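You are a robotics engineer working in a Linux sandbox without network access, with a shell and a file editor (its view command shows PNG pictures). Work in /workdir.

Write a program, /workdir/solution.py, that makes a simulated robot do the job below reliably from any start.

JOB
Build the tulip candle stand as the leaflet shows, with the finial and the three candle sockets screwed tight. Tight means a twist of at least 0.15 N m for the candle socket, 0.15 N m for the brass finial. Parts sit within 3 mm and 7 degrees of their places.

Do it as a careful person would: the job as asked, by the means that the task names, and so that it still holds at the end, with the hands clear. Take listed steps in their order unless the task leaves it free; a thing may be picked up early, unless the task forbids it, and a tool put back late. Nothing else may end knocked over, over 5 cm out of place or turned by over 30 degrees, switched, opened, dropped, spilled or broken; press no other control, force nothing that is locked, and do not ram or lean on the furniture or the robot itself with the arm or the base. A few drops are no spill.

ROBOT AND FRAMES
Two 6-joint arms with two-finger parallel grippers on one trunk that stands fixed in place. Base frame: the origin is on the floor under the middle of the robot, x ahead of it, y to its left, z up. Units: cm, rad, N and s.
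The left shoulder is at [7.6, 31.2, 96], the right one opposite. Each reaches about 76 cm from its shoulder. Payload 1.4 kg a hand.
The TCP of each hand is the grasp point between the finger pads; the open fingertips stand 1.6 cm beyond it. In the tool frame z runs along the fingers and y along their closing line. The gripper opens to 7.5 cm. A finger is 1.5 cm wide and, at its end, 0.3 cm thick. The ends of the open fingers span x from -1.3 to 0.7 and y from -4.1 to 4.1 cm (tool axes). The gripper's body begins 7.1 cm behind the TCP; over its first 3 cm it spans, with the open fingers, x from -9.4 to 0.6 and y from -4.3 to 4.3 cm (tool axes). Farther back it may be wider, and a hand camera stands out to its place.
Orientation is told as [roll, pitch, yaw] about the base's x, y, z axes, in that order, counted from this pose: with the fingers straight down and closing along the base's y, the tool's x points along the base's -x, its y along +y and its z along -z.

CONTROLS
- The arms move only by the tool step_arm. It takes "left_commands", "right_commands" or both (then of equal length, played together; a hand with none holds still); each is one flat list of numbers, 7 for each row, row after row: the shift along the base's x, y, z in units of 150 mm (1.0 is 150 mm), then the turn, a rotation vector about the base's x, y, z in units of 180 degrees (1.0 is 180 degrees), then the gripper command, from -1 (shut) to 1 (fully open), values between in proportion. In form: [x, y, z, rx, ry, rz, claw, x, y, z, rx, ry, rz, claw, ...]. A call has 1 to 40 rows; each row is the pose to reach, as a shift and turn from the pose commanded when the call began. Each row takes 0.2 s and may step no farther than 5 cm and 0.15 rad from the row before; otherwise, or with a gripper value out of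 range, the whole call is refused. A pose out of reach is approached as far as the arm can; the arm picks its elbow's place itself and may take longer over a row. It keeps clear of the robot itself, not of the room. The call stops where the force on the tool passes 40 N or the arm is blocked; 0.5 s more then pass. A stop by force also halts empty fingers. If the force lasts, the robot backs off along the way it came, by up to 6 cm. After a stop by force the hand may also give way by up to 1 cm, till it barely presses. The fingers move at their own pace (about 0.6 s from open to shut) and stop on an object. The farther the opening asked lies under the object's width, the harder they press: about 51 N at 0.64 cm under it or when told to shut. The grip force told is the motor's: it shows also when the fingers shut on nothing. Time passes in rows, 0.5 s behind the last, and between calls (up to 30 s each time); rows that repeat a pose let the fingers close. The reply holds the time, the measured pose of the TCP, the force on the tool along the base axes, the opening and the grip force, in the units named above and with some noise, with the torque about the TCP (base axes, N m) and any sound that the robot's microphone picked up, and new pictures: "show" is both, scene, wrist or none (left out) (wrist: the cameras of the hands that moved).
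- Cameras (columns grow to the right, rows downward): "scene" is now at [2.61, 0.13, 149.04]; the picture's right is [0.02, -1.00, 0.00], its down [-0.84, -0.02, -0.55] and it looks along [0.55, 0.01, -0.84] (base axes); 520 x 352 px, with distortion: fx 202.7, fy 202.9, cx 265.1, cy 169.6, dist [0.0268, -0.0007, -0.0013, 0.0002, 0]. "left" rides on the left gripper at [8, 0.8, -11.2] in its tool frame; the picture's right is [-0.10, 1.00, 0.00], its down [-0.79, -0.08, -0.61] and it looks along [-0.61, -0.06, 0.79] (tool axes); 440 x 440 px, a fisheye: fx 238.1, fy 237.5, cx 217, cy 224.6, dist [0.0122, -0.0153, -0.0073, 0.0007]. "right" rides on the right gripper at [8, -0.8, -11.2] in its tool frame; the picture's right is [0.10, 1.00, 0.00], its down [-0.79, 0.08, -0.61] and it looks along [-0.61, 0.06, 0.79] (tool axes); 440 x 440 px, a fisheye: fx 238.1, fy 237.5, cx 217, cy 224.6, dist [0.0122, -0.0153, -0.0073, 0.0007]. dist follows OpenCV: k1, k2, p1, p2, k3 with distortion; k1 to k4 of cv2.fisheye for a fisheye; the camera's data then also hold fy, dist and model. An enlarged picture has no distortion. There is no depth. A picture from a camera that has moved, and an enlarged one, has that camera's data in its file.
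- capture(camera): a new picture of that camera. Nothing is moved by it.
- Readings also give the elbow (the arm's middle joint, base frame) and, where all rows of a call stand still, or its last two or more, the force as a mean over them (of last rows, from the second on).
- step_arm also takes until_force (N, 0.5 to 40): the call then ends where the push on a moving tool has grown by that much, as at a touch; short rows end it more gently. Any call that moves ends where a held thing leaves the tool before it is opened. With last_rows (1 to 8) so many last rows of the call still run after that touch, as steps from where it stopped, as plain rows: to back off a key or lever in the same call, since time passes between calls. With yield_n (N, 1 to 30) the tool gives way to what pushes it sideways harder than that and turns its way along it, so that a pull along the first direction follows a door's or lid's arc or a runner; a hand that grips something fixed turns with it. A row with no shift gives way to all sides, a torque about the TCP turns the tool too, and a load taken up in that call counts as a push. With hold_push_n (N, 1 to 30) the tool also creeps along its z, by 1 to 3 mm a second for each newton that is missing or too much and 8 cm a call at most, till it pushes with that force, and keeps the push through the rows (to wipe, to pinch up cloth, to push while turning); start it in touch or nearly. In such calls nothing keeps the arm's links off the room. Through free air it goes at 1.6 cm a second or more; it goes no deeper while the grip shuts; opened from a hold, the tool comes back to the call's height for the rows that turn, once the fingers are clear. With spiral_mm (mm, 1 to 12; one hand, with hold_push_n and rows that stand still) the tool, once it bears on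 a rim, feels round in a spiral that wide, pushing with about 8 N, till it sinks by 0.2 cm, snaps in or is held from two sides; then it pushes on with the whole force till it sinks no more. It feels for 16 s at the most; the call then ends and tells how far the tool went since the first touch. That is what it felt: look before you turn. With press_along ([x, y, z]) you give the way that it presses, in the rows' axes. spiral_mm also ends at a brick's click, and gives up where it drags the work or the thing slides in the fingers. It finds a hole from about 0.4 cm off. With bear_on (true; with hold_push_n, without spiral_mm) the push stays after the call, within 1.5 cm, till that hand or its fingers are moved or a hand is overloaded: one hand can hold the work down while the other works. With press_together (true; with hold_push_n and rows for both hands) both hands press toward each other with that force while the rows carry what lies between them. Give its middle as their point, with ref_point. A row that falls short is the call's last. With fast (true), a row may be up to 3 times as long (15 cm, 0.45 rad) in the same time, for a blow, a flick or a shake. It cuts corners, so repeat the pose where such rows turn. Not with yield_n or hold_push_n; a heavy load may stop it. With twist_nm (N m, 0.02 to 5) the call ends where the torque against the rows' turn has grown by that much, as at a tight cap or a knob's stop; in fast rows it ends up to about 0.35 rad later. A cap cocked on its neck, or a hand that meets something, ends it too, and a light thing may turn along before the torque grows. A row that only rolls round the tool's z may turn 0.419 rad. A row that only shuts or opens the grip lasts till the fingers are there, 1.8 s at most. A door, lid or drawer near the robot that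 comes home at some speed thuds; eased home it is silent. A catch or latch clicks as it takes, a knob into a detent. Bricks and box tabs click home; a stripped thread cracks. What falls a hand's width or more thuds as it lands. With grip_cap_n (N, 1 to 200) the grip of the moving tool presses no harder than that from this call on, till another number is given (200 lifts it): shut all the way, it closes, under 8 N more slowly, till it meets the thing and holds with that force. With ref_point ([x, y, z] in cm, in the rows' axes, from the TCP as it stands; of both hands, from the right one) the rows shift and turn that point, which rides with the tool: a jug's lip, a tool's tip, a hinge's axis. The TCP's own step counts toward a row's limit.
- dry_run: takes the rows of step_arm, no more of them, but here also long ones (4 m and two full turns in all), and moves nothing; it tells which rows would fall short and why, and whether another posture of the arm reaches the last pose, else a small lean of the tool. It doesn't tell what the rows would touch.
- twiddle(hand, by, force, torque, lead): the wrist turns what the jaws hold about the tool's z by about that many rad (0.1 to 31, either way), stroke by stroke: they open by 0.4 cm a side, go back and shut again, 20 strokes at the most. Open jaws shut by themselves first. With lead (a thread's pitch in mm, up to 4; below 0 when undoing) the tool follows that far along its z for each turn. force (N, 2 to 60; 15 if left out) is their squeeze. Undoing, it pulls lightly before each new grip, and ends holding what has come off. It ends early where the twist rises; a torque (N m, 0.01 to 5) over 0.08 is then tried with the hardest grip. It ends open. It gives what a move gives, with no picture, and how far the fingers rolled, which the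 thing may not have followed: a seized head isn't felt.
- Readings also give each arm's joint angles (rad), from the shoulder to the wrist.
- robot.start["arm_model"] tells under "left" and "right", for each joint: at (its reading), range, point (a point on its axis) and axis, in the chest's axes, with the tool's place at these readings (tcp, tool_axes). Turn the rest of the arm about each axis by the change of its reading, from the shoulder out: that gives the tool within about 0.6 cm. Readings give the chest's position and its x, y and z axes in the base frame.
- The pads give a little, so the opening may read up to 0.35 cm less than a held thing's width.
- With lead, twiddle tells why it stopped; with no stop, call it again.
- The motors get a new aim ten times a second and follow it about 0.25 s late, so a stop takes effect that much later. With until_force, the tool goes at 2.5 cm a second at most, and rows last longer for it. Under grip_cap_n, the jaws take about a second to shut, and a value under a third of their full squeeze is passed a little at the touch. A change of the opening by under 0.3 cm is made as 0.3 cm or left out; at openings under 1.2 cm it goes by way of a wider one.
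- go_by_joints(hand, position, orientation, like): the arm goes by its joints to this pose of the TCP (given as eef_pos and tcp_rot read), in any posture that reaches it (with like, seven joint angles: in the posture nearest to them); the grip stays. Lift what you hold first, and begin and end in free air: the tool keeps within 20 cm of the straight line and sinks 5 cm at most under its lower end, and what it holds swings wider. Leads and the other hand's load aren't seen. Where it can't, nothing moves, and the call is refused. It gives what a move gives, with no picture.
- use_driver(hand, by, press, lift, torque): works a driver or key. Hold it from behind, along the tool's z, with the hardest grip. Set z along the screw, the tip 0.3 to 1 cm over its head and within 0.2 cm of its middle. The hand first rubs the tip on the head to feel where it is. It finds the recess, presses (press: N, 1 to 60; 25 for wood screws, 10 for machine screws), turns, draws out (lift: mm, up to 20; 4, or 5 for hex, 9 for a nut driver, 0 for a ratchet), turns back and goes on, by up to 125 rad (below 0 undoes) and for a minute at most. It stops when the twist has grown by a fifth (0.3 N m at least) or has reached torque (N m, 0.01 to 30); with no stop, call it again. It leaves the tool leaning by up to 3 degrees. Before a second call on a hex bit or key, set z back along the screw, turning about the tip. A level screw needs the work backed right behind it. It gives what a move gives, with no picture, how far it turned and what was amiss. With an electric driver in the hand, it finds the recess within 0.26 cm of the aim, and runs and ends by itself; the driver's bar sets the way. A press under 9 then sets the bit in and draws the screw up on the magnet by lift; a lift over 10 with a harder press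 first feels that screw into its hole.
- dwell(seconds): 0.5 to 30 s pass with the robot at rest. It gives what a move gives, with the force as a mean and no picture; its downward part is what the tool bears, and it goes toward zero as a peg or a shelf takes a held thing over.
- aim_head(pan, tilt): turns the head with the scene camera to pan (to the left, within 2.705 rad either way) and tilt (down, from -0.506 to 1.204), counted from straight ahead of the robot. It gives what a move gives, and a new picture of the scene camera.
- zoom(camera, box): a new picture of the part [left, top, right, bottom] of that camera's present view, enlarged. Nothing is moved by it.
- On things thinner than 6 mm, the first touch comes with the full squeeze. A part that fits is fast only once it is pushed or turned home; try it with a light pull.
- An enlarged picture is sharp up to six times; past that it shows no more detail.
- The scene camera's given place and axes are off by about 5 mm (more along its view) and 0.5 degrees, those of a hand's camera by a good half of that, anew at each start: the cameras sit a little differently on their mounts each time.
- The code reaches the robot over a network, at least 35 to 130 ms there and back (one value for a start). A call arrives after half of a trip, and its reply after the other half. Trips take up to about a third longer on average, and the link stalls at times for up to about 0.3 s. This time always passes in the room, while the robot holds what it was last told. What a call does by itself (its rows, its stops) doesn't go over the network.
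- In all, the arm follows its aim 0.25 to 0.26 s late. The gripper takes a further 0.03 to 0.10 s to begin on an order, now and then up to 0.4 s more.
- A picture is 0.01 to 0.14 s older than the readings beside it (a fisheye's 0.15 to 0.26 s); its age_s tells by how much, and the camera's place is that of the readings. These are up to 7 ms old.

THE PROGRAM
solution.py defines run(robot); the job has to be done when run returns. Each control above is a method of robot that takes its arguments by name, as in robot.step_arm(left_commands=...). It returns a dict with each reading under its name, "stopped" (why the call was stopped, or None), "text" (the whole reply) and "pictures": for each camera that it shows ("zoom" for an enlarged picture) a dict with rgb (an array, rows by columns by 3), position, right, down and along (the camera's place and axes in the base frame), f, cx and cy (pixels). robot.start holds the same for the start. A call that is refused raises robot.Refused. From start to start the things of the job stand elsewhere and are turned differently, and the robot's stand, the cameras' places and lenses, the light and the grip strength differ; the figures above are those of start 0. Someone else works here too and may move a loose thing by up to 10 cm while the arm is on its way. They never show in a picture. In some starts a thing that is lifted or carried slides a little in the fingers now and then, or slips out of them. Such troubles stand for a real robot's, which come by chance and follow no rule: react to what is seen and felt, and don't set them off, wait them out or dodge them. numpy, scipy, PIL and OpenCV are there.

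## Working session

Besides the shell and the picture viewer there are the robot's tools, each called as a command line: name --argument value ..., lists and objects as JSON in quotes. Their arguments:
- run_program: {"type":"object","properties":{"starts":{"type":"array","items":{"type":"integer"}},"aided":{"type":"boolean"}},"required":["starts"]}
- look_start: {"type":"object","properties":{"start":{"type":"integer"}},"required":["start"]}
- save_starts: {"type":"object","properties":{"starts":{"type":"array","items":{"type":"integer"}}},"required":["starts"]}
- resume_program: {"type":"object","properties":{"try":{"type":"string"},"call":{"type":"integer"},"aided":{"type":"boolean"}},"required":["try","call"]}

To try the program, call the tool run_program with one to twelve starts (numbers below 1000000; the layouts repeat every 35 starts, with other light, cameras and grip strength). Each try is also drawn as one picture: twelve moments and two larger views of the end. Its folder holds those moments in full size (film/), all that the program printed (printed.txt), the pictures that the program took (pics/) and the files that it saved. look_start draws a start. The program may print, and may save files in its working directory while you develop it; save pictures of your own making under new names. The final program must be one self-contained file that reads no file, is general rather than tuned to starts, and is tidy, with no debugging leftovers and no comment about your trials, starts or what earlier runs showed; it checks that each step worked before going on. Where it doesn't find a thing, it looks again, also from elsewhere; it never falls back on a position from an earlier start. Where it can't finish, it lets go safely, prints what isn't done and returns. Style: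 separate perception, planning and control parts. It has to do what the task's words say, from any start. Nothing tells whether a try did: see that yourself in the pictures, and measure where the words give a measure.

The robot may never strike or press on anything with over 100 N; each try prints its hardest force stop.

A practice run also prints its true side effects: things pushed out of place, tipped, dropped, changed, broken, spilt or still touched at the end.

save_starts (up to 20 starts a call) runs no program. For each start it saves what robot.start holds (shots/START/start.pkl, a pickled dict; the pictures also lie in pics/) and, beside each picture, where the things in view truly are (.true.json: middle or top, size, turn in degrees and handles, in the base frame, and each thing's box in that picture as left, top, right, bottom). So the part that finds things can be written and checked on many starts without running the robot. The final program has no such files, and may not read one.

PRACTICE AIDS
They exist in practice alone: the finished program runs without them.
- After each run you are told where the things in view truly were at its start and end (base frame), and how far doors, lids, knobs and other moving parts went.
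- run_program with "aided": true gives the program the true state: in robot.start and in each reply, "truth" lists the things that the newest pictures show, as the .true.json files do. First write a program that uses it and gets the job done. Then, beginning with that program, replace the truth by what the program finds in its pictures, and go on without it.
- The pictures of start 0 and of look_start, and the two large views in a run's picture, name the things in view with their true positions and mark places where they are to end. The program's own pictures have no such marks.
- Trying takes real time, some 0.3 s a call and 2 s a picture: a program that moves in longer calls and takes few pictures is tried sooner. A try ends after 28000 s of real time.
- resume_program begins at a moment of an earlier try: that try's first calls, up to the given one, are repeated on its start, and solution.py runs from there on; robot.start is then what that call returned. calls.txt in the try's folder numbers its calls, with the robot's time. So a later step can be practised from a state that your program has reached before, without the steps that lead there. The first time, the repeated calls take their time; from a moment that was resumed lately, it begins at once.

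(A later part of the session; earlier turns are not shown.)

```bash
cd /workdir && cat src/70_skills*
```

```text
# =====================================================================================
# Control: handling the parts
# =====================================================================================

FREE_TWIST, STROKE_TWIST, TIGHT_TWIST, FIRM_SQUEEZE = 0.12, 0.22, 0.32, 48
TOUCH = 3.5


class Hands:
    """What the arms do with the parts, each move checked by the cameras or by feel."""

    def __init__(self, eyes, plan):
        self.eyes, self.plan = eyes, plan
        self.watchers = []

    def go(self, arm, goal, opening=None):
        if opening and not arm.held:
            arm.opening = opening
        arm.follow(self.plan.route(arm, goal))

    def is_out(self, arm):
        return np.linalg.norm((arm.at - self.plan.rest_pose(arm))[:3, 3]) > 4

    def rest(self, arm):
        if self.is_out(arm):
            self.go(arm, self.plan.rest_pose(arm))

    def withdraw(self, arm, height):
        arm.follow(self.plan.way_up(arm, height))

    def calibrate(self, arm, tray):
        """Learns how an arm's readings and camera are off, by looking at a tray and at the foot."""
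        eyes, foot = self.eyes, self.eyes.foot
        self.go(arm, self.plan.viewpoint(arm, np.r_[tray, 0]), FULL_OPENING)
        eyes.fit([eyes.whole(arm)], [arm, *(part for part in eyes.loose if np.linalg.norm(part.middle[:2] - tray) < 20)])
        if eyes.lost:
            eyes.search_with(arm)
        for turn, opening in ((30 * DEG, FULL_OPENING), (-30 * DEG, 3.0)):
            self.go(arm, self.plan.viewpoint(arm, foot.at[:3, 3], turn * arm.sign, 35 * DEG, 7), opening)
            if opening == FULL_OPENING:
                foot.loosen(spread(2, 0, 0, 2))
                self.confirm(eyes.fit([eyes.whole(arm)], [arm, foot]), foot)
            self.confirm(eyes.look([arm], (foot.at[:3, 3] + 12 * Z + arm.at[:3, 3]) / 2, 7), foot)

    def confirm(self, fit, part, least=CLEAR):
        """Makes sure that a part, or the foot with all that is on it, shows in the pictures of a fit."""
        if fit.support(self.eyes.stand if part is self.eyes.foot else [part]) < least:
            fit.undo()
            if part in self.eyes.loose:
                self.eyes.doubt(part)
            raise Trouble('the %s is not where it was' % part.kind)

    def examine(self, part):
        """Looks closely, with the head and with a hand, at a part that was found out of its place."""
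        eyes, centre = self.eyes, part.middle
        overhead = eyes.zoom(None, centre, part.kind.size + 3)
        arm = min(eyes.arms, key=lambda arm: np.linalg.norm(centre - arm.chain.base) + 15 * bool(arm.held))
        self.go(arm, self.plan.viewpoint(arm, centre))
        eyes.fit([eyes.whole(arm)], [arm, *(other for other in eyes.near(centre, 15) if not other.rivals)])
        eyes.examine(part, [overhead, eyes.zoom(arm, centre, part.kind.size + 4)])
        self.rest(arm)

    def approach(self, arm, part, goal):
        """Brings the open fingers straight down round a part; goal tells the tool's pose from where the part is seen."""
        kind, lift = part.kind, part.kind.lift
        centre = lambda: apply(part.at, (3, 0, 11) if kind is FOOT else (kind.middle + kind.grip_point) / 2)
        radius = 1.25 * min(kind.size, 5)
        self.go(arm, self.plan.overhead(arm, goal(), kind), kind.opening)
        if part in self.eyes.loose:
            self.eyes.check_round(arm, part.middle)
        arm.move(shifted(goal(), lift * Z), 1.0)
        part.loosen(spread(0.3, 1, 0.05, 3) if is_lying(part.at) else spread(0.15, 0, 0, 0.1 if kind.round else 1))
        for _ in range(3):
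            self.confirm(self.eyes.look([arm], centre() + Z, max(7, radius)), part)
            off = np.linalg.norm(goal()[:2, 3] - arm.at[:2, 3])
            if off > 0.3:
                arm.move(shifted(goal(), lift * Z), 0.5)
            if off < 0.8:
                break
        for _ in range(2):
            arm.move(goal(), 0.5)
            touches, short = arm.force[2] > TOUCH, arm.at[2, 3] - goal()[2, 3]
            if touches or short < 0.4:
                break
        if short > 0.7:
            raise Trouble('the fingers met something on their way to the %s' % kind)
        self.confirm(self.eyes.look([arm], centre(), max(4.5, radius)), part, 0.25)
        end = goal()
        if touches:
            end[2, 3] = max(end[2, 3], arm.at[2, 3] + 0.15)
            arm.move(end, 0.3)
        arm.settle(end, 0 * Z, np.array([1, 1, 0.7, 4, 4, 4]), 0.13)

    def clasp(self, arm, kind, squeeze):
        arm.grip(0, squeeze)
        if not arm.grips(kind):
            arm.grip(0)
        if not arm.grips(kind):
            raise Trouble('the fingers missed the %s' % kind)

    def pick(self, arm, part, tilt, azimuth):
        kind, turn = part.kind, azimuth - part.yaw
        self.approach(arm, part, lambda: grasp(kind, part.at, part.yaw + turn, tilt))
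        self.clasp(arm, kind, kind.squeeze)
        if part.shape is not kind.shape:
            self.eyes.holders.append(part.at[:3, 3])
        if part.seat:
            part.seat.fill(None)
            part.rest = np.eye(4)
        part.attach(arm, np.r_[0.05, 0.3, 0.05, np.array([2, 1, 2]) * DEG])
        arm.held, part.shape = part, kind.shape
        part.centre_in_hand()
        arm.move(shifted(arm.at, 3 * Z), 0.4)
        self.check_load(arm, self.eyes.look([arm], part.middle, max(4, 1.3 * kind.size)))

    def check_load(self, arm, fit):
        """Makes sure that the held part is seen as it lies in the fingers."""
        part = arm.held
        if not arm.grips(part.kind):
            raise Trouble('the %s has slipped' % part.kind)
        if fit.support([part]) < 0.5 or not part.kind.round:
            fit.retry(part, fit.promising(part, part.big_slips()))
            self.confirm(fit, part)

    def inspect(self, part, seat, radius):
        """Looks at a part and at its seat together."""
        kind = part.kind
        mouth, under = apply(seat.at, (0, 0, min(seat.entry, 2.5))), apply(part.at, (min(1, kind.grip_at), 0, min(kind.height / 2, 2)))
        return self.eyes.look(self.watchers, (mouth + under) / 2, max(radius, np.linalg.norm(mouth - under) / 2 + 2.5))

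    def align(self, arm, seat, azimuth, height=None, tolerance=0.06, tries=6):
        part = arm.held
        height = seat.miss(part)[2] if height is None else height
        weights = np.array([1, 1, 0.25, 3.5, 3.5, 0.3 if part.kind.round else 3.5])
        arm.settle(holding_at(part, seat, height, azimuth), part.local[:3, 3], weights, tolerance, tries)

    def line_up(self, arm, seat, azimuth):
        """Brings the held part to just above its seat, with the other hand's camera watching from the side."""
        part, watcher = arm.held, self.plan.other(arm)
        self.rest(watcher)
        self.go(arm, holding_at(part, seat, self.plan.hover(seat), azimuth))
        watcher.opening = FULL_OPENING
        track = self.plan.way_to_watch(watcher, apply(seat.at, (0, 0, min(seat.entry, 4))), holding_at(part, seat, 0, azimuth))
        self.watchers = [arm, watcher] if track else [arm]
        if track:
            watcher.follow(track)
        self.eyes.foot.loosen(spread(0.15, 0, 0, 0.7))
        if seat.parent is not self.eyes.foot:
            seat.parent.loosen(spread(0.01, 0.3))
        part.allow_slip(0.15, 3 * DEG)
        fit = self.inspect(part, seat, 7)
        self.confirm(fit, self.eyes.foot, 0.28)
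        self.check_load(arm, fit)
        if np.hypot(*seat.miss(part)[:2]) > 0.4:
            arm.move(holding_at(part, seat, seat.miss(part)[2], azimuth), 0.4)
        arm.move(holding_at(part, seat, seat.entry + 1.1, azimuth), 0.5)
        self.poise(arm, seat, azimuth)

    def poise(self, arm, seat, azimuth):
        """Sets the held part exactly over its seat."""
        part = arm.held
        arm.move(holding_at(part, seat, seat.entry + 0.45, azimuth), 0.3)
        part.allow_slip(0.05, DEG)
        self.check_load(arm, self.inspect(part, seat, 4.5))
        self.align(arm, seat, azimuth, seat.entry + 0.3, 0.12 if part.kind is GLASS else 0.06)

    def feed(self, arm, seat, azimuth):
        """Feeds a branch's peg into its pocket in short steps and looks after each, as it may catch and swing unfelt.

        The peg is kept toward the wrist's side of the pocket, where it does not dig in.
        """
        part = arm.held
        side = (apply(arm.at, -17 * Z) - part.at[:3, 3]) * (1, 1, 0)
        side /= max(np.linalg.norm(side), 6)
        height = lambda: seat.miss(part)[2]
        ease = lambda to, lean: arm.move(shifted(holding_at(part, seat, to, azimuth), lean * side), 0.25, arm.bearing_force)
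        for _ in range(14):
            goal = max(min(height() - 0.7, seat.entry - 0.55), -0.05)
            ease(goal, 0.08 if goal > 0 else 0.04)
            if height() > goal + 0.35:
                ease(height() + 0.1, 0.2)
                ease(goal, 0.16)
            self.review(arm, seat)
            if seat.holds(part) and height() < 0.2:
                return
            if height() > seat.entry - 0.3:
                arm.move(shifted(arm.at, (seat.entry + 0.7 - height()) * Z), 0.3)
                self.poise(arm, seat, azimuth)
            elif np.linalg.norm(seat.miss(part)[3:]) > 1.5 * DEG:
                ease(height() + 0.05, 0.04)
        raise Trouble('the %s does not go into its pocket' % part.kind)

    def review(self, arm, seat):
        """Looks how the held part stands to its seat after it may have touched that."""
        arm.held.allow_slip(0.05, 4 * DEG)
        self.eyes.foot.loosen(spread(0.03, 0, 0, 0.3))
        self.check_load(arm, self.inspect(arm.held, seat, 4.5))

    def lower(self, arm, seat, azimuth):
        """Lets the held part down on its seat, or on the first turn of its thread, and presses lightly."""
        part = arm.held
        end = seat.entry - 0.3 if part.kind.screws else 0.0
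        stops = (seat.entry - 1.5, 3.3, 2.0) if part.kind is GLASS else (seat.entry - 0.4, seat.entry - 1.1)
        for _ in range(5):
            before = seat.miss(part)[2]
            for height in [stop for stop in stops if end + 0.4 < stop < before] + [end]:
                arm.move(shifted(arm.at, (height - seat.miss(part)[2]) * Z), 0.25, arm.bearing_force)
                if seat.miss(part)[2] > height + 0.45:
                    break
                if part.kind is GLASS and height == 3.3:
                    self.check_load(arm, self.inspect(part, seat, 5.5))
                if height > end:
                    self.align(arm, seat, azimuth, None, 0.09, 2)
            arm.bear(-2.0 * Z)
            self.review(arm, seat)
            aside, height = np.hypot(*seat.miss(part)[:2]), seat.miss(part)[2]
            if aside < 0.3 and height < end + (0.2 if part.kind.screws else 0.3):
                return
            if aside < 0.2 and height < min(before - 0.2, seat.entry - 0.45) and part.kind is not GLASS:
                continue
            arm.move(shifted(arm.at, (seat.entry + 0.9 - height) * Z), 0.3)
            self.poise(arm, seat, azimuth)
        raise Trouble('the %s does not go on its place' % part.kind)

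    def let_go(self, arm, seat):
        part = arm.held
        arm.bear(0 * Z)
        part.attach(seat.parent, spread(0.05, 1))
        arm.held = None
        seat.fill(part)
        arm.grip(part.kind.opening)

    def check_seated(self, seat):
        """Makes sure that a part that was let go sits where it belongs."""
        part = seat.part
        last = part.local
        home = seat.local @ upright((0, 0, 0), azimuth_of((inv(seat.local) @ last)[:3, 0]) * part.kind.round)
        part.put(seat.parent, home, spread(0.12, 2, 0.12, 0.1 if part.kind.round else 2))
        self.eyes.foot.loosen(spread(0.05, 0, 0, 0.5))
        fit = self.inspect(part, seat, max(5, 1.4 * part.kind.size))
        if fit.support([part]) < 0.45:
            fit.retry(part, [difference(last, home)])
        if fit.support([part]) < 0.25:
            self.eyes.lose(part)
            raise Trouble('the %s is not to be seen on its place' % part.kind)
        if not seat.holds(part):
            raise Trouble('the %s does not sit right' % part.kind)

    def turn(self, arm, seat, angle):
        """Turns the gripped part clockwise by an angle; tells whether it met a twist on the way."""
        axis, start, parts = seat.at[:3, 3], arm.at, math.ceil(angle / (95 * DEG))
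        for index in range(parts):
            shares = (index + eased(math.ceil(angle / parts / 0.1) + 1)) / parts
            track = arm.track([turned_about(start, axis, -share * angle) for share in shares])
            try:
                arm.follow(track, -1.5 * Z, twist_nm=STROKE_TWIST)
            except Stop as stop:
                if arm.grips(seat.kind) and 'force' in str(stop):
                    raise
                return True
            if arm.torque[2] > 0.8 * STROKE_TWIST:
                return True
        return False

    def tighten(self, arm, seat, angle):
        """Turns the firmly gripped part on in small steps while it resists; tells what is left of an angle, or None if tight.

        It is tight if the twist at rest rises high, or stays up as the pads slide.
        """
        start, twists = arm.at, []
        for turn in np.arange(2.5 * DEG, min(angle, 50 * DEG), 2.5 * DEG):
            arm.follow(arm.track([turned_about(start, seat.at[:3, 3], -turn)]), -1.5 * Z)
            twists.append(arm.torque[2])
            if twists[-1] > TIGHT_TWIST or len(twists) >= 8 and min(twists[-5:]) > STROKE_TWIST:
                return None
            if len(twists) >= 6 and max(twists[-2:]) < FREE_TWIST:
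                break
        arm.grip(0, seat.kind.squeeze)
        return angle - turn

    def start_thread(self, arm, seat):
        """Gives the held part its first turn, where there is room for that, and tries by a light pull that its thread took."""
        self.rest(self.plan.other(arm))
        self.watchers = [arm]
        angle = self.plan.first_stroke(arm, seat)
        if angle > 85 * DEG:
            self.turn(arm, seat, angle)
            before = arm.at
            arm.bear(2.5 * Z)
            if arm.at[2, 3] - before[2, 3] > 0.4:
                raise Trouble('the thread of the %s has not taken' % seat.kind)

    def swing(self, arm, seat, azimuth, tilt):
        """Takes the open fingers round a screwed part to another azimuth and tilt."""
        at = pose((*seat.at[:2, 3], seat.part.at[2, 3]))
        now, leaning = attitude(arm.at)
        bearing = self.plan.bearing(arm, at[:3, 3])
        now, azimuth = (bearing + wrap(angle - bearing) for angle in (now, azimuth))
        count = math.ceil(max(abs(azimuth - now), abs(tilt - leaning)) / 0.1) + 3
        arm.follow(arm.track([grasp(seat.kind, at, now + t * (azimuth - now), leaning + t * (tilt - leaning))
                              for t in eased(count)]))

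    def screw(self, arm, seat):
        """Screws a part in, stroke by stroke, and tries its tightness whenever a stroke has met a twist or it looks home."""
        part, kind = seat.part, seat.kind
        _, tilt, first, angle = self.plan.choose_stroke(arm, seat)
        if tilt is None:
            raise Trouble('there is no room to turn the %s' % kind)
        home = False
        for count in range(round(24 * math.pi / angle)):
            self.swing(arm, seat, first, tilt)
            if count % 3 == 0 or home:
                part.loosen(spread(0.02, 0.3, 0.15, 0))
                self.eyes.foot.loosen(spread(0.08, 0, 0, 0.7))
                self.confirm(self.inspect(part, seat, 5), part, 0.25)
            home = home or seat.miss(part)[2] < 0.03
            arm.settle(grasp(kind, pose((*seat.at[:2, 3], part.at[2, 3])), first, tilt), 0 * Z,
                       np.array([1, 1, 0.5, 3, 3, 0.3]), 0.2, 3)
            self.clasp(arm, kind, FIRM_SQUEEZE if home else kind.squeeze)
            left = self.tighten(arm, seat, angle) if home else angle
            home = left is None or self.turn(arm, seat, left)
            arm.bear(0 * Z)
            arm.grip(kind.opening)
            if left is None:
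                return self.swing(arm, seat, first - angle / 2, max(tilt, 20 * DEG))
        raise Trouble('the %s does not get tight' % kind)

    def put_down(self, arm, seat=None):
        """Sets the held part on a free place, which is handy for a seat if one is given, and lets it go."""
        part, tool = arm.held, self.plan.choose_spot(arm, seat)
        self.go(arm, shifted(tool, 2.5 * Z))
        arm.move(tool, 0.3, arm.bearing_force)
        arm.bear(-2.0 * Z)
        self.release(arm)
        self.withdraw(arm, part.kind.lift)

    def release(self, arm):
        part = arm.held
        arm.bear(0 * Z)
        part.attach(self.eyes.table, spread(0.3, 2))
        arm.held = None
        arm.grip(part.kind.opening)

    def tow(self, arm, tilt, poses):
        """Draws the foot through some poses by the end of a bracket, lifting it just enough to ease it along."""
        foot = self.eyes.foot
        turn = round(wrap(azimuth_of(poses[0][:3, 0]) - foot.yaw) / THIRD) * THIRD
        foot.nominal = foot.nominal @ upright((0, 0, 0), turn)
        self.approach(arm, foot, lambda: grasp(FOOT, foot.at, foot.yaw + math.pi, tilt))
        self.clasp(arm, FOOT, FOOT.squeeze)
        hold = inv(foot.at) @ arm.at
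        try:
            arm.bear(8 * Z)
            for leg in range(3):
                tools = [at @ hold for at in poses[6 * leg:6 * leg + 7]]
                path = [between(a, b, t) for a, b in zip(tools[:-1], tools[1:])
                        for t in np.linspace(0, 1, 1 + math.ceil(np.linalg.norm((a - b)[:3, 3]) / 0.45))[1:]]
                if path:
                    arm.follow(arm.track(path), 8 * Z + 5 * poses[6][:3, 0] * (leg == 1))
        finally:
            at = arm.at @ inv(hold)
            arm.slacken(upright((*at[:2, 3], foot.at[2, 3]), azimuth_of(at[:3, 0])) @ hold)
            at = arm.at @ inv(hold)
            foot.put(self.eyes.table, upright((*at[:2, 3], 0), azimuth_of(at[:3, 0])), spread(0.5, 0.02, 0.01, 3))
            arm.grip(3.5)
        self.withdraw(arm, 4.5)
        self.confirm(self.eyes.look([arm], foot.at[:3, 3] + 10 * Z, 8), foot)
```

```bash
cd /workdir && cat src/50_plan*
```

```text
# =====================================================================================
# Planning: grasps, viewpoints and ways through free air
# =====================================================================================

AZIMUTHS = np.arange(-180, 180, 10) * DEG
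TILTS = np.array([30, 35, 25, 40, 20, 45, 15, 10]) * DEG
LOOSE_TOP = TRAY_FLOOR + GLASS.height

# Balls (along the link, across it, radius) that stand for the upper arm, the forearm and the wrist.
LINK_BALLS = ([(along, 0, 4.7) for along in np.linspace(4, 26, 6)],
              [(4, -4.5, 5.8), (10, -3, 4.2), (15, -3, 4.4), (20, -2, 4.3), (25, -0.3, 5.3)],
              [(2.8, 0.6, 4.4), (9.9, -2.7, 3.6), (5.9, 3.2, 3.6)])
# How far forward, sideways and up the plate that carries the arms and the head's post reach.
TRUNK = np.array([(16.0, 42.5, 86.2), (1.0, 4.0, 150.0)])


def grasp(kind, at, azimuth, tilt):
    """The tool's pose that grips a part at a pose; azimuth and tilt are counted as if the part were set upright."""
    axes = turn_between(Z, at[:3, 2]) @ pointing(azimuth, tilt)
    ahead = np.cross(axes[:, 1], at[:3, 2])
    tip = apply(at, (kind.grip_at, 0, kind.tip_height + 1.1 * max(0.0, -math.sin(tilt))))
    return pose(tip - (0.56 * math.cos(tilt) - 0.4 * math.sin(tilt)) * ahead - axes @ FINGER_TIP, axes)


def holds(at, to_mount):
    """The tilts, the best first, and for each the azimuths, with which a part may be gripped to mount or else to move it."""
    if not is_lying(at):
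        return [(tilt, AZIMUTHS) for tilt in TILTS]
    along = azimuth_of(at[:3, 2])
    if to_mount:
        return [(tilt * DEG, [along]) for tilt in (72, 80, 65, 90)]
    return [((lean + 90 * side) * DEG, [along + math.pi * (side < 0)]) for lean in (10, 0, 20, 30, -15) for side in (1, -1)]


def holding_at(part, seat, height, azimuth):
    """The tool's pose that holds its part a height above a seat."""
    there = seat.at @ pose(height * Z)
    if part.kind.round:
        there = there @ upright((0, 0, 0), azimuth - attitude(there @ inv(part.local))[0])
    return there @ inv(part.local)


@lru_cache(maxsize=64)
def hand_balls(opening):
    """Balls (x, y, z, radius) in the tool's axes that stand for the fingers, the gripper and the camera."""
    balls = []
    for side in (1, -1):
        sections = (FINGER_SECTIONS + (0, opening / 2, 0)) * (1, side, 1)
        for near, far in zip(sections[:-1], sections[1:]):
            for share in (0, 0.33, 0.67):
                corners = near + share * (far - near)
                balls += [(*point, 0.05) for point in (*corners, (corners[0] + corners[1]) / 2, (corners[2] + corners[3]) / 2)]
    balls += [(x, y, -9, 2.2) for x in (-7.6, -4.4, -1.2) for y in (-4, 0, 4)]
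    balls += [(-9, y, -7.5, 0.7) for y in np.linspace(-4.2, 4.2, 7)]
    balls += [(-4.4, 0, z, 3.4) for z in (-13, -17)]
    balls += [(8.5, 0, -12, 2.3), (5, 0, -12.5, 1.3), (2, 0, -12.5, 1.3)]
    return np.array(balls)


def part_balls(kind):
    """Balls in the part's axes that stand for its underside and flanks."""
    return np.array([(x + radius * math.cos(a), y + radius * math.sin(a), z, 0.05) for x, y, radius, low, high in kind.bulk
                     for a in np.arange(8) * math.pi / 4 for z in (low, high)])


def placed(balls, at):
    return np.c_[apply(at, balls[:, :3]), balls[:, 3]]


def apart(balls, others):
    """The gap between two sets of balls."""
    return float(np.min(cdist(balls[:, :3], others[:, :3]) - balls[:, 3:] - others[:, 3]))


class Posture:
    """Balls that stand for an arm at some joint readings: as the robot reckons them, and where they truly are."""

    def __init__(self, arm, joints, opening):
        tool, slope, points = arm.chain.forward(joints)
        links = []
        for start, end, balls in zip(points[1:], points[2:], map(np.array, LINK_BALLS)):
            along = unit(end - start)
            links.append(np.c_[start + balls[:, :2] @ (along, np.cross(slope[3:, 1], along)), balls[:, 2]])
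        self.hand = placed(hand_balls(round(opening, 1)), tool)
        self.inner = np.vstack([[(*(arm.chain.base + height * Z), 5.2) for height in (-3, 1, 5)], links[0]])
        self.outer = np.vstack([*links[1:], self.hand])
        self.whole = np.vstack([self.inner, self.outer])
        self.at = arm.tool_at(joints)
        self.balls = placed(self.outer, self.at @ inv(tool))

    def freedom(self, others):
        """How far the arm is from where the robot would halt it: at its trunk, at itself or at postures of the other arm."""
        points = np.c_[self.outer[:, 0], np.abs(self.outer[:, 1]), self.outer[:, 2]]
        trunk = np.min(box_gaps(points[:, None] - TRUNK) - self.outer[:, 3:])
        return min([trunk - 0.5, apart(self.hand, self.inner) - 0.5] + [apart(self.whole, o.whole) - 1.3 for o in others])


class Obstacles:
    """Things as upright cylinders, a floor, and the trays' rims."""

    def __init__(self, cylinders, layout, level, floor):
        self.cylinders = np.vstack(cylinders + [(0, 0, -1e3, 0, 0)])
        self.layout, self.level, self.floor = layout, level, floor

    def clearance(self, balls):
        beyond = np.stack([cdist(balls[:, :2], self.cylinders[:, :2]), np.abs(balls[:, 2:3] - self.cylinders[:, 2])], axis=2)
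        things = box_gaps(beyond - self.cylinders[:, 3:]).min(axis=1)
        height = balls[:, 2] - self.level
        rims = box_gaps(np.c_[np.abs(self.layout.on_tray(balls)) - RIM_WIDTH / 2 + 0.2, height - RIM_TOP])
        return float(np.min(np.min([things, rims, height - self.floor], axis=0) - balls[:, 3]))


class Planner:
    """Chooses poses and ways from what the eyes know; it shuns tool poses in which there has been trouble."""

    def __init__(self, eyes, arms):
        self.eyes, self.arms, self.setbacks = eyes, arms, []
        self.resting = {arm: Posture(arm, arm.chain.inverse(self.rest_pose(arm)), FULL_OPENING) for arm in arms}

    def other(self, arm):
        return self.arms[1] if arm is self.arms[0] else self.arms[0]

    def obstacles(self, without=(), floor=-np.inf):
        """All that is on the table but the parts named."""
        eyes = self.eyes
        cylinders = [part.kind.cylinders(part.at) for part in eyes.parts if part not in without]
        cylinders += [(*(holder + 0.9 * Z), 1.45, 0.9) for holder in eyes.holders]
        return Obstacles(cylinders, eyes.layout, eyes.level, floor)

    def around(self, seat, part):
        """What a hand that holds a part on a seat may run into; what lies right under the part is always cleared."""
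        under = [other for other in self.eyes.stand if other.seat and np.linalg.norm((other.seat.at - seat.at)[:2, 3]) < 0.5]
        return self.obstacles([part, *under])

    @staticmethod
    def rest_pose(arm):
        return pose((22, 42 * arm.sign, 99), pointing(0.3 * arm.sign, 25 * DEG))

    @staticmethod
    def posture(arm, joints=None):
        return Posture(arm, arm.joints if joints is None else joints, max(arm.opening, arm.width))

    def viewpoint(self, arm, point, turn=0.0, tilt=15 * DEG, back=11.0):
        """A pose, above all the parts, from which an arm's camera overlooks a point."""
        azimuth, room = self.bearing(arm, point) + turn, self.obstacles()
        for extra in sorted(range(-10, 25, 2), key=abs):
            at = pose(np.r_[point[:2], self.summit() + 5.5] - (back + extra) * heading(azimuth), pointing(azimuth, tilt))
            if self.ease(arm, [at], FULL_OPENING, room) > 0.25:
                return at
        raise NoWay('the %s arm has no viewpoint' % arm.side)

    def summit(self):
        """How high the stand reaches."""
        return max([self.eyes.level + STUD_TOP] + [part.at[2, 3] + part.kind.height for part in self.eyes.stand])

    def overhead(self, arm, tool, kind):
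        """The tool's pose that grips a kind of part, lifted till it would clear any loose part or as far as there is room."""
        room, clear, height = self.obstacles(), self.eyes.level + LOOSE_TOP + 2.5 - tool[2, 3], kind.lift
        while height < clear and self.ease(arm, [shifted(tool, (height + 1) * Z)], kind.opening, room) > 0.05:
            height += 1
        return shifted(tool, height * Z)

    def hover(self, seat):
        """The height above a seat at which a part is clear of the stand, wherever that may have been pushed."""
        return max(seat.entry + 1.8, self.summit() + 0.8 - seat.at[2, 3])

    def way_up(self, arm, height):
        """A track that lifts the tool by a height; where that is out of reach, it also draws back and tilts."""
        start, others = arm.at, [self.posture(self.other(arm))]
        back, least = -heading(attitude(start)[0]), min(0.0, self.posture(arm).freedom(others))
        for lift, slant in product((height, 0.7 * height, 0.4 * height), (0, 0.3, -0.2, 0.6, 1.0)):
            with suppress(NoWay):
                goal = nudged(start, np.r_[lift * (Z + slant * back), -0.25 * slant * start[:3, 1]])
                track = arm.track(line(start, goal, 0.8))
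                if self.posture(arm, track[-1]).freedom(others) >= least:
                    return track
        return [arm.joints]

    def route(self, arm, goal):
        """A track of joint readings from where the arm is up, across and down to a goal.

        If it can, it crosses higher than any loose part reaches, as one may have been moved.
        """
        start, end = arm.at, arm.solve(goal)
        if arm.chain.room(end) < 0.03:
            raise NoWay('the %s arm does not reach' % arm.side)
        room, others = self.obstacles([arm.held], floor=1.5), [self.posture(self.other(arm))]
        load = placed(part_balls(arm.held.kind), arm.held.local) if arm.held else np.zeros((0, 4))

        def gap_at(joints, across=True):
            posture = self.posture(arm, joints)
            balls = np.vstack([posture.balls, placed(load, posture.at)])
            above = max(0.9, balls[:, 2].min() - self.eyes.level - LOOSE_TOP + 1.8) if across else np.inf
            return min(room.clearance(balls), above, 0.6 + 2 * posture.freedom(others))

        def leg(at, joints, height, back):
            """The pose and the readings at the top of the way up from an end, and how narrow that way gets."""
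            via = self.raised(arm, at, height, back)
            top, there = arm.solve(via, joints), gap_at(joints, False)
            if arm.chain.room(top) < 0.05:
                return via, top, -np.inf
            gaps = [gap_at(joints + share * (top - joints), False) for share in (0.25, 0.5, 0.75)]
            return via, top, min([gap for gap in gaps if gap < min(there, 2.0) - 0.3], default=np.inf)

        best = -np.inf, None
        for back, rise in product((0, 5, -6, 10, 15), (0, 2, 4, 6, 8, 10, 12, 15, 18, 21, 24, 27)):
            height = min(start[2, 3], goal[2, 3]) + rise
            vias, tops, gaps = zip(leg(start, arm.joints, height, back), leg(goal, end, height, back))
            if min(gaps) > best[0] + 0.2:
                gap = min(*gaps, *map(gap_at, np.linspace(*tops, 14)))
                best = (gap, vias, *tops) if gap > best[0] + 0.2 else best
            if best[0] >= 2.3:
                break
        if best[0] < 0.6:
            raise NoWay('the %s arm has no free way' % arm.side)
        _, vias, first, last = best
        track = arm.track(line(start, vias[0], 2.5)) if np.abs(difference(vias[0], start)).max() > 0.1 else []
        way = np.linalg.norm(vias[1][:3, 3] - vias[0][:3, 3])
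        count = math.ceil(1.5 * max(way / 3.5, np.abs(last - first).max() / 0.12) + 0.5)
        track += [first + share * (last - first) for share in eased(count)]
        if np.abs(difference(vias[1], goal)).max() > 0.1:
            track += [arm.solve(at, last) for at in line(vias[1], goal, 2.0)]
        return track

    @staticmethod
    def raised(arm, at, height, back):
        """The pose lifted to a height and, where that is far up, drawn back toward the arm's base."""
        lift = max(0.0, height - at[2, 3])
        return shifted(at, lift * Z - back * unit((at[:3, 3] - arm.chain.base) * (1, 1, 0)))

    @staticmethod
    def bearing(arm, point):
        return azimuth_of(point - arm.chain.base)

    def ease(self, arm, poses, opening, room, lift=0.0):
        """How comfortable some tool poses are, up to a lift above them: 1 at best, under 0 when out of reach or of room."""
        joints, worst, others = None, 1.0, [self.resting[self.other(arm)]]
        for at, height in product(poses, np.linspace(0, lift, 1 + math.ceil(lift / 2.5))):
            joints = arm.solve(shifted(at, height * Z), joints)
            worst = min(worst, (arm.chain.room(joints) - 0.08) / 0.3)
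            if worst < 0:
                return worst
            posture = Posture(arm, joints, opening)
            worst = min(worst, room.clearance(posture.balls) - 0.1, posture.freedom(others))
        return worst

    def way_to_watch(self, arm, point, work):
        """A track, or None, to where an idle arm's camera sees a point, across the view of the other arm at some work."""
        worker, room, options = self.other(arm), self.obstacles(floor=2.0), []
        others = [self.posture(worker), self.posture(worker, worker.solve(work, worker.joints))]
        sight = azimuth_of(point - worker.camera.at[:3, 3])
        for turn in np.arange(-60, 61, 15) * DEG:
            azimuth = self.bearing(arm, point) + turn
            for distance, rise, tilt in ((24, 4, 45), (24, 8, 40), (28, 4, 45), (28, 10, 40), (32, 12, 40)):
                axes = pointing(azimuth, tilt * DEG)
                eye = point - distance * heading(azimuth) + rise * Z
                at = pose(eye - axes @ arm.camera.nominal[:3, 3], axes)
                joints = arm.solve(at)
                if arm.chain.room(joints) > 0.15:
                    posture = Posture(arm, joints, FULL_OPENING)
                    gap = min(room.clearance(posture.balls), 1.2 + posture.freedom(others))
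                    cost = 0.08 * distance + 0.05 * rise + 0.2 * abs(turn) - 3 * abs(math.sin(azimuth - sight))
                    if gap > 2.0:
                        options.append((min(gap, 3.5) - cost - self.dread(at), at))
        for _, at in sorted(options, key=lambda option: -option[0])[:16]:
            with suppress(NoWay):
                return self.route(arm, at)
        return None

    def dread(self, tool):
        """How much a tool pose is like those in which there has been trouble."""
        unlike = [difference(tool, other) * (0.25, 0.25, 0.08, 3, 3, 3) for other in self.setbacks]
        return 0.4 * sum(math.exp(-twist @ twist) for twist in unlike)

    def comfort(self, arm, tools, lift, opening, room, lead=0.0):
        """For each tool pose, how well an arm manages it and a lift from it; it likes to point a lead past its bearing."""
        scores = []
        for tool in tools:
            turn = wrap(attitude(tool)[0] - self.bearing(arm, tool[:3, 3]))
            ease = self.ease(arm, [tool], opening, room, lift) if abs(turn) < 1.75 else -1
            scores.append(ease - 0.2 * (turn - lead) ** 2 - self.dread(tool) if ease > 0 else -np.inf)
        return np.array(scores)

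    def choose_hold(self, arm, part, at, seat):
        """A score, and the tilt and the azimuth with which an arm best takes a part from a pose, to a seat if there is one."""
        kind, room, best = part.kind, self.obstacles([part], floor=TRAY_FLOOR - 0.7), (-np.inf, None, None)
        for rank, (tilt, azimuths) in enumerate(holds(at, bool(seat))):
            if best[0] > 1.95 - 0.1 * rank:
                break
            tools = [grasp(kind, at, azimuth, tilt) for azimuth in azimuths]
            scores = self.comfort(arm, tools, kind.lift, kind.opening, room) - 0.1 * rank
            if seat and np.isfinite(scores).any():
                tools = [grasp(kind, seat.at, a, tilt) for a in AZIMUTHS] if kind.round else seat.at @ inv(at) @ tools
                there = self.comfort(arm, tools, max(self.hover(seat), kind.lift), kind.opening, self.around(seat, part))
                scores += there.max() if kind.round else there
            if scores.max() > best[0]:
                best = scores.max(), tilt, azimuths[np.argmax(scores)]
        return best

    def choose_fetch(self, parts, seat=None):
        """The arm, the part, the tilt and the azimuth with which to take up one of some parts, or None; near ones go first."""
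        pairs = sorted(((arm, part) for arm in self.arms for part in parts),
                       key=lambda pair: np.linalg.norm((pair[1].middle - pair[0].chain.base)[:2]))
        best = -np.inf, None
        for arm, part in pairs:
            score, tilt, azimuth = self.choose_hold(arm, part, part.at, seat)
            if score > best[0]:
                best = score, (arm, part, tilt, azimuth)
            if best[0] > 0.9:
                break
        return best[1]

    def choose_azimuth(self, arm, seat):
        """The azimuth from which an arm best sets the part that it holds on a seat."""
        part = arm.held
        azimuths = AZIMUTHS if part.kind.round else AZIMUTHS[:1]
        tools = [holding_at(part, seat, 0, azimuth) for azimuth in azimuths]
        scores = self.comfort(arm, tools, self.hover(seat), part.kind.opening, self.around(seat, part), 0.7 * part.kind.screws)
        if part.kind.round and not np.isfinite(scores).any():
            raise Trouble('the %s cannot be set down as it is held' % part.kind)
        return azimuths[np.argmax(scores)]

    def choose_seat(self, seats):
        """The seat to fill next: the farthest, so that no hand has to reach over what is mounted."""
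        arm = min(self.arms, key=lambda arm: min([np.linalg.norm(part.middle - arm.chain.base) for part in self.eyes.loose
                                                  if part.kind is seats[0].kind], default=0))
        return max(seats, key=lambda seat: np.linalg.norm(apply(seat.at, seat.kind.grip_point) - arm.chain.base))

    def choose_spot(self, arm, seat=None):
        """A tool pose that puts the held part on a free place of a tray, from where it can be taken to a seat if one is given.

        The part is to rest as it did before; where that is out of reach, it is let go just above the tray as it hangs.
        """
        part, layout, floor = arm.held, self.eyes.layout, self.eyes.level + TRAY_FLOOR
        room, balls = self.obstacles([part], floor=TRAY_FLOOR - 0.7), placed(part_balls(part.kind), part.local)
        others = self.obstacles([part])
        resting = (part.rest if is_lying(part.rest) else np.eye(4)) @ inv(part.local)
        resting = rot(-Z * attitude(resting)[0]) @ resting[:3, :3]
        spots = np.array([(*(tray + (x, y)), floor) for tray in layout.trays for x in range(-12, 13, 2) for y in range(-10, 11, 2)])
        options = []
        for spot in spots[layout.on_tray(spots) > part.kind.size + 2]:
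            for turn in np.array([0, 45, -45, 80, -80]) * DEG:
                for rank, axes in enumerate([resting, pointing(0, 15 * DEG)][:1 if seat else 2]):
                    axes = rot(Z * (self.bearing(arm, spot) + turn)) @ axes
                    hull = balls[:, :3] @ axes.T
                    tool = pose(spot - np.r_[hull.mean(axis=0)[:2], hull[:, 2].min()], axes)
                    cost = 0.02 * np.linalg.norm((spot - arm.chain.base)[:2]) + 0.2 * abs(turn) + 4 * rank
                    options.append((cost - min(others.clearance(placed(balls, tool)), 3), tool))
        for _, tool in sorted(options, key=lambda option: option[0]):
            if self.ease(arm, [tool], part.kind.opening, room, part.kind.lift) > 0.05 and (
                    not seat or any(self.choose_hold(hand, part, tool @ part.local, seat)[0] > 0.3 for hand in self.arms)):
                return tool
        raise Trouble('there is no good place for the %s' % part.kind)

    def site_cost(self, centres, yaws):
        """How awkward the cups are to reach, and how far they hang over the trays, when the foot stands at these places."""
        turns = yaws[:, None] + np.arange(3) * THIRD
        cups = centres[:, None] + (POCKET_RADIUS + CUP_REACH) * np.stack([np.cos(turns), np.sin(turns)], axis=2)
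        cost = np.maximum(self.eyes.layout.on_tray(cups).max(axis=1) + 4.5, 0) ** 2
        for arm, easy in zip(self.arms, (48, 42)):
            reach = np.linalg.norm(cups - arm.chain.base[:2], axis=2)
            cost = cost + np.maximum(reach.max(axis=1) - easy, 0) ** 2 + np.maximum(29 - reach.min(axis=1), 0) ** 2
        return cost

    def choose_tow(self):
        """The arm, and the foot's poses on the way, that bring it to a better place; None if it is good enough.

        Lifted a little by the end of a bracket, the foot swivels on its far edge and slides along that bracket.
        """
        foot, room_at = self.eyes.foot, self.eyes.layout.room
        centre, yaw = foot.at[:2, 3], azimuth_of(foot.at[:3, 0])
        now = self.site_cost(centre[None], np.array([yaw]))[0]
        margin = min(FOOT_RADIUS + 1.0, room_at(centre[None])[0] - 0.2)
        grid = np.meshgrid(yaw + np.arange(3) * THIRD, np.arange(-70, 71, 7) * DEG, np.arange(0, 24), np.arange(-49, 50, 7) * DEG)
        start, first, distance, second = (axis.ravel() for axis in grid)

        def place(index, shares):
            along = lambda angle: np.stack([np.cos(angle), np.sin(angle)], axis=-1)
            angle = start[index] + shares[0] * first[index]
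            heel = centre - FOOT_HEEL * along(start[index]) + shares[1] * distance[index, None] * along(angle)
            angle = angle + shares[2] * second[index]
            return heel + FOOT_HEEL * along(angle), angle

        stages = [np.clip(t - np.arange(3), 0, 1) for t in np.linspace(0, 3, 19)]
        cost = self.site_cost(*place(slice(None), (1, 1, 1))) + 4 * (first ** 2 + second ** 2) + 0.1 * distance
        for shares in stages:
            cost[room_at(place(slice(None), shares)[0]) < margin] = np.inf
        cost[np.cos(start) > 0.3] = np.inf
        level = foot.at[2, 3]
        room = self.obstacles([foot])
        for index in np.argsort(cost)[:400]:
            if cost[index] > 0.7 * now - 8:
                break
            poses = [upright((*xy, level), angle) for xy, angle in (place(index, shares) for shares in stages)]
            for arm in sorted(self.arms, key=lambda arm: -heading(start[index]) @ unit(arm.chain.base - foot.at[:3, 3])):
                for tilt in (35 * DEG, 45 * DEG, 55 * DEG):
                    tools = [grasp(FOOT, at, azimuth_of(at[:3, 0]) + math.pi, tilt) for at in poses]
                    if self.ease(arm, [shifted(tools[0], 4 * Z), *tools[::3], shifted(tools[-1], 4 * Z)], FOOT.opening, room) > 0.3:
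                        return arm, tilt, poses
        return None

    def free_to_turn(self, arm, kind, tools, room):
        return [self.ease(arm, [tool], kind.opening, room, 1.2) > 0.1 for tool in tools]

    def first_stroke(self, arm, seat):
        """How far an arm can turn the part that it holds on a seat clockwise."""
        angles = np.arange(1, 19) * 10 * DEG
        tools = [turned_about(arm.at, seat.at[:3, 3], -angle) for angle in angles]
        return angles[max(0, [*self.free_to_turn(arm, seat.kind, tools, self.around(seat, arm.held)), False].index(False) - 1)]

    def choose_stroke(self, arm, seat):
        """A score, the tilt, the first azimuth and the angle of the best strokes by which an arm can screw a part in."""
        kind, room, best = seat.kind, self.around(seat, seat.part), (-np.inf, None, None, None)
        turns = self.bearing(arm, seat.at[:3, 3]) + np.arange(90, -91, -10) * DEG
        for tilt in np.arange(5, 41, 5) * DEG:
            if best[0] > math.pi - tilt:
                break
            first = 0
            for last, free in enumerate(self.free_to_turn(arm, kind, [grasp(kind, seat.at, a, tilt) for a in turns], room)):
                first = first if free else last + 1
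                if last > first + 2 and turns[first] - turns[last] - tilt > best[0]:
                    best = turns[first] - turns[last] - tilt, tilt, turns[first], turns[first] - turns[last]
        return best
```

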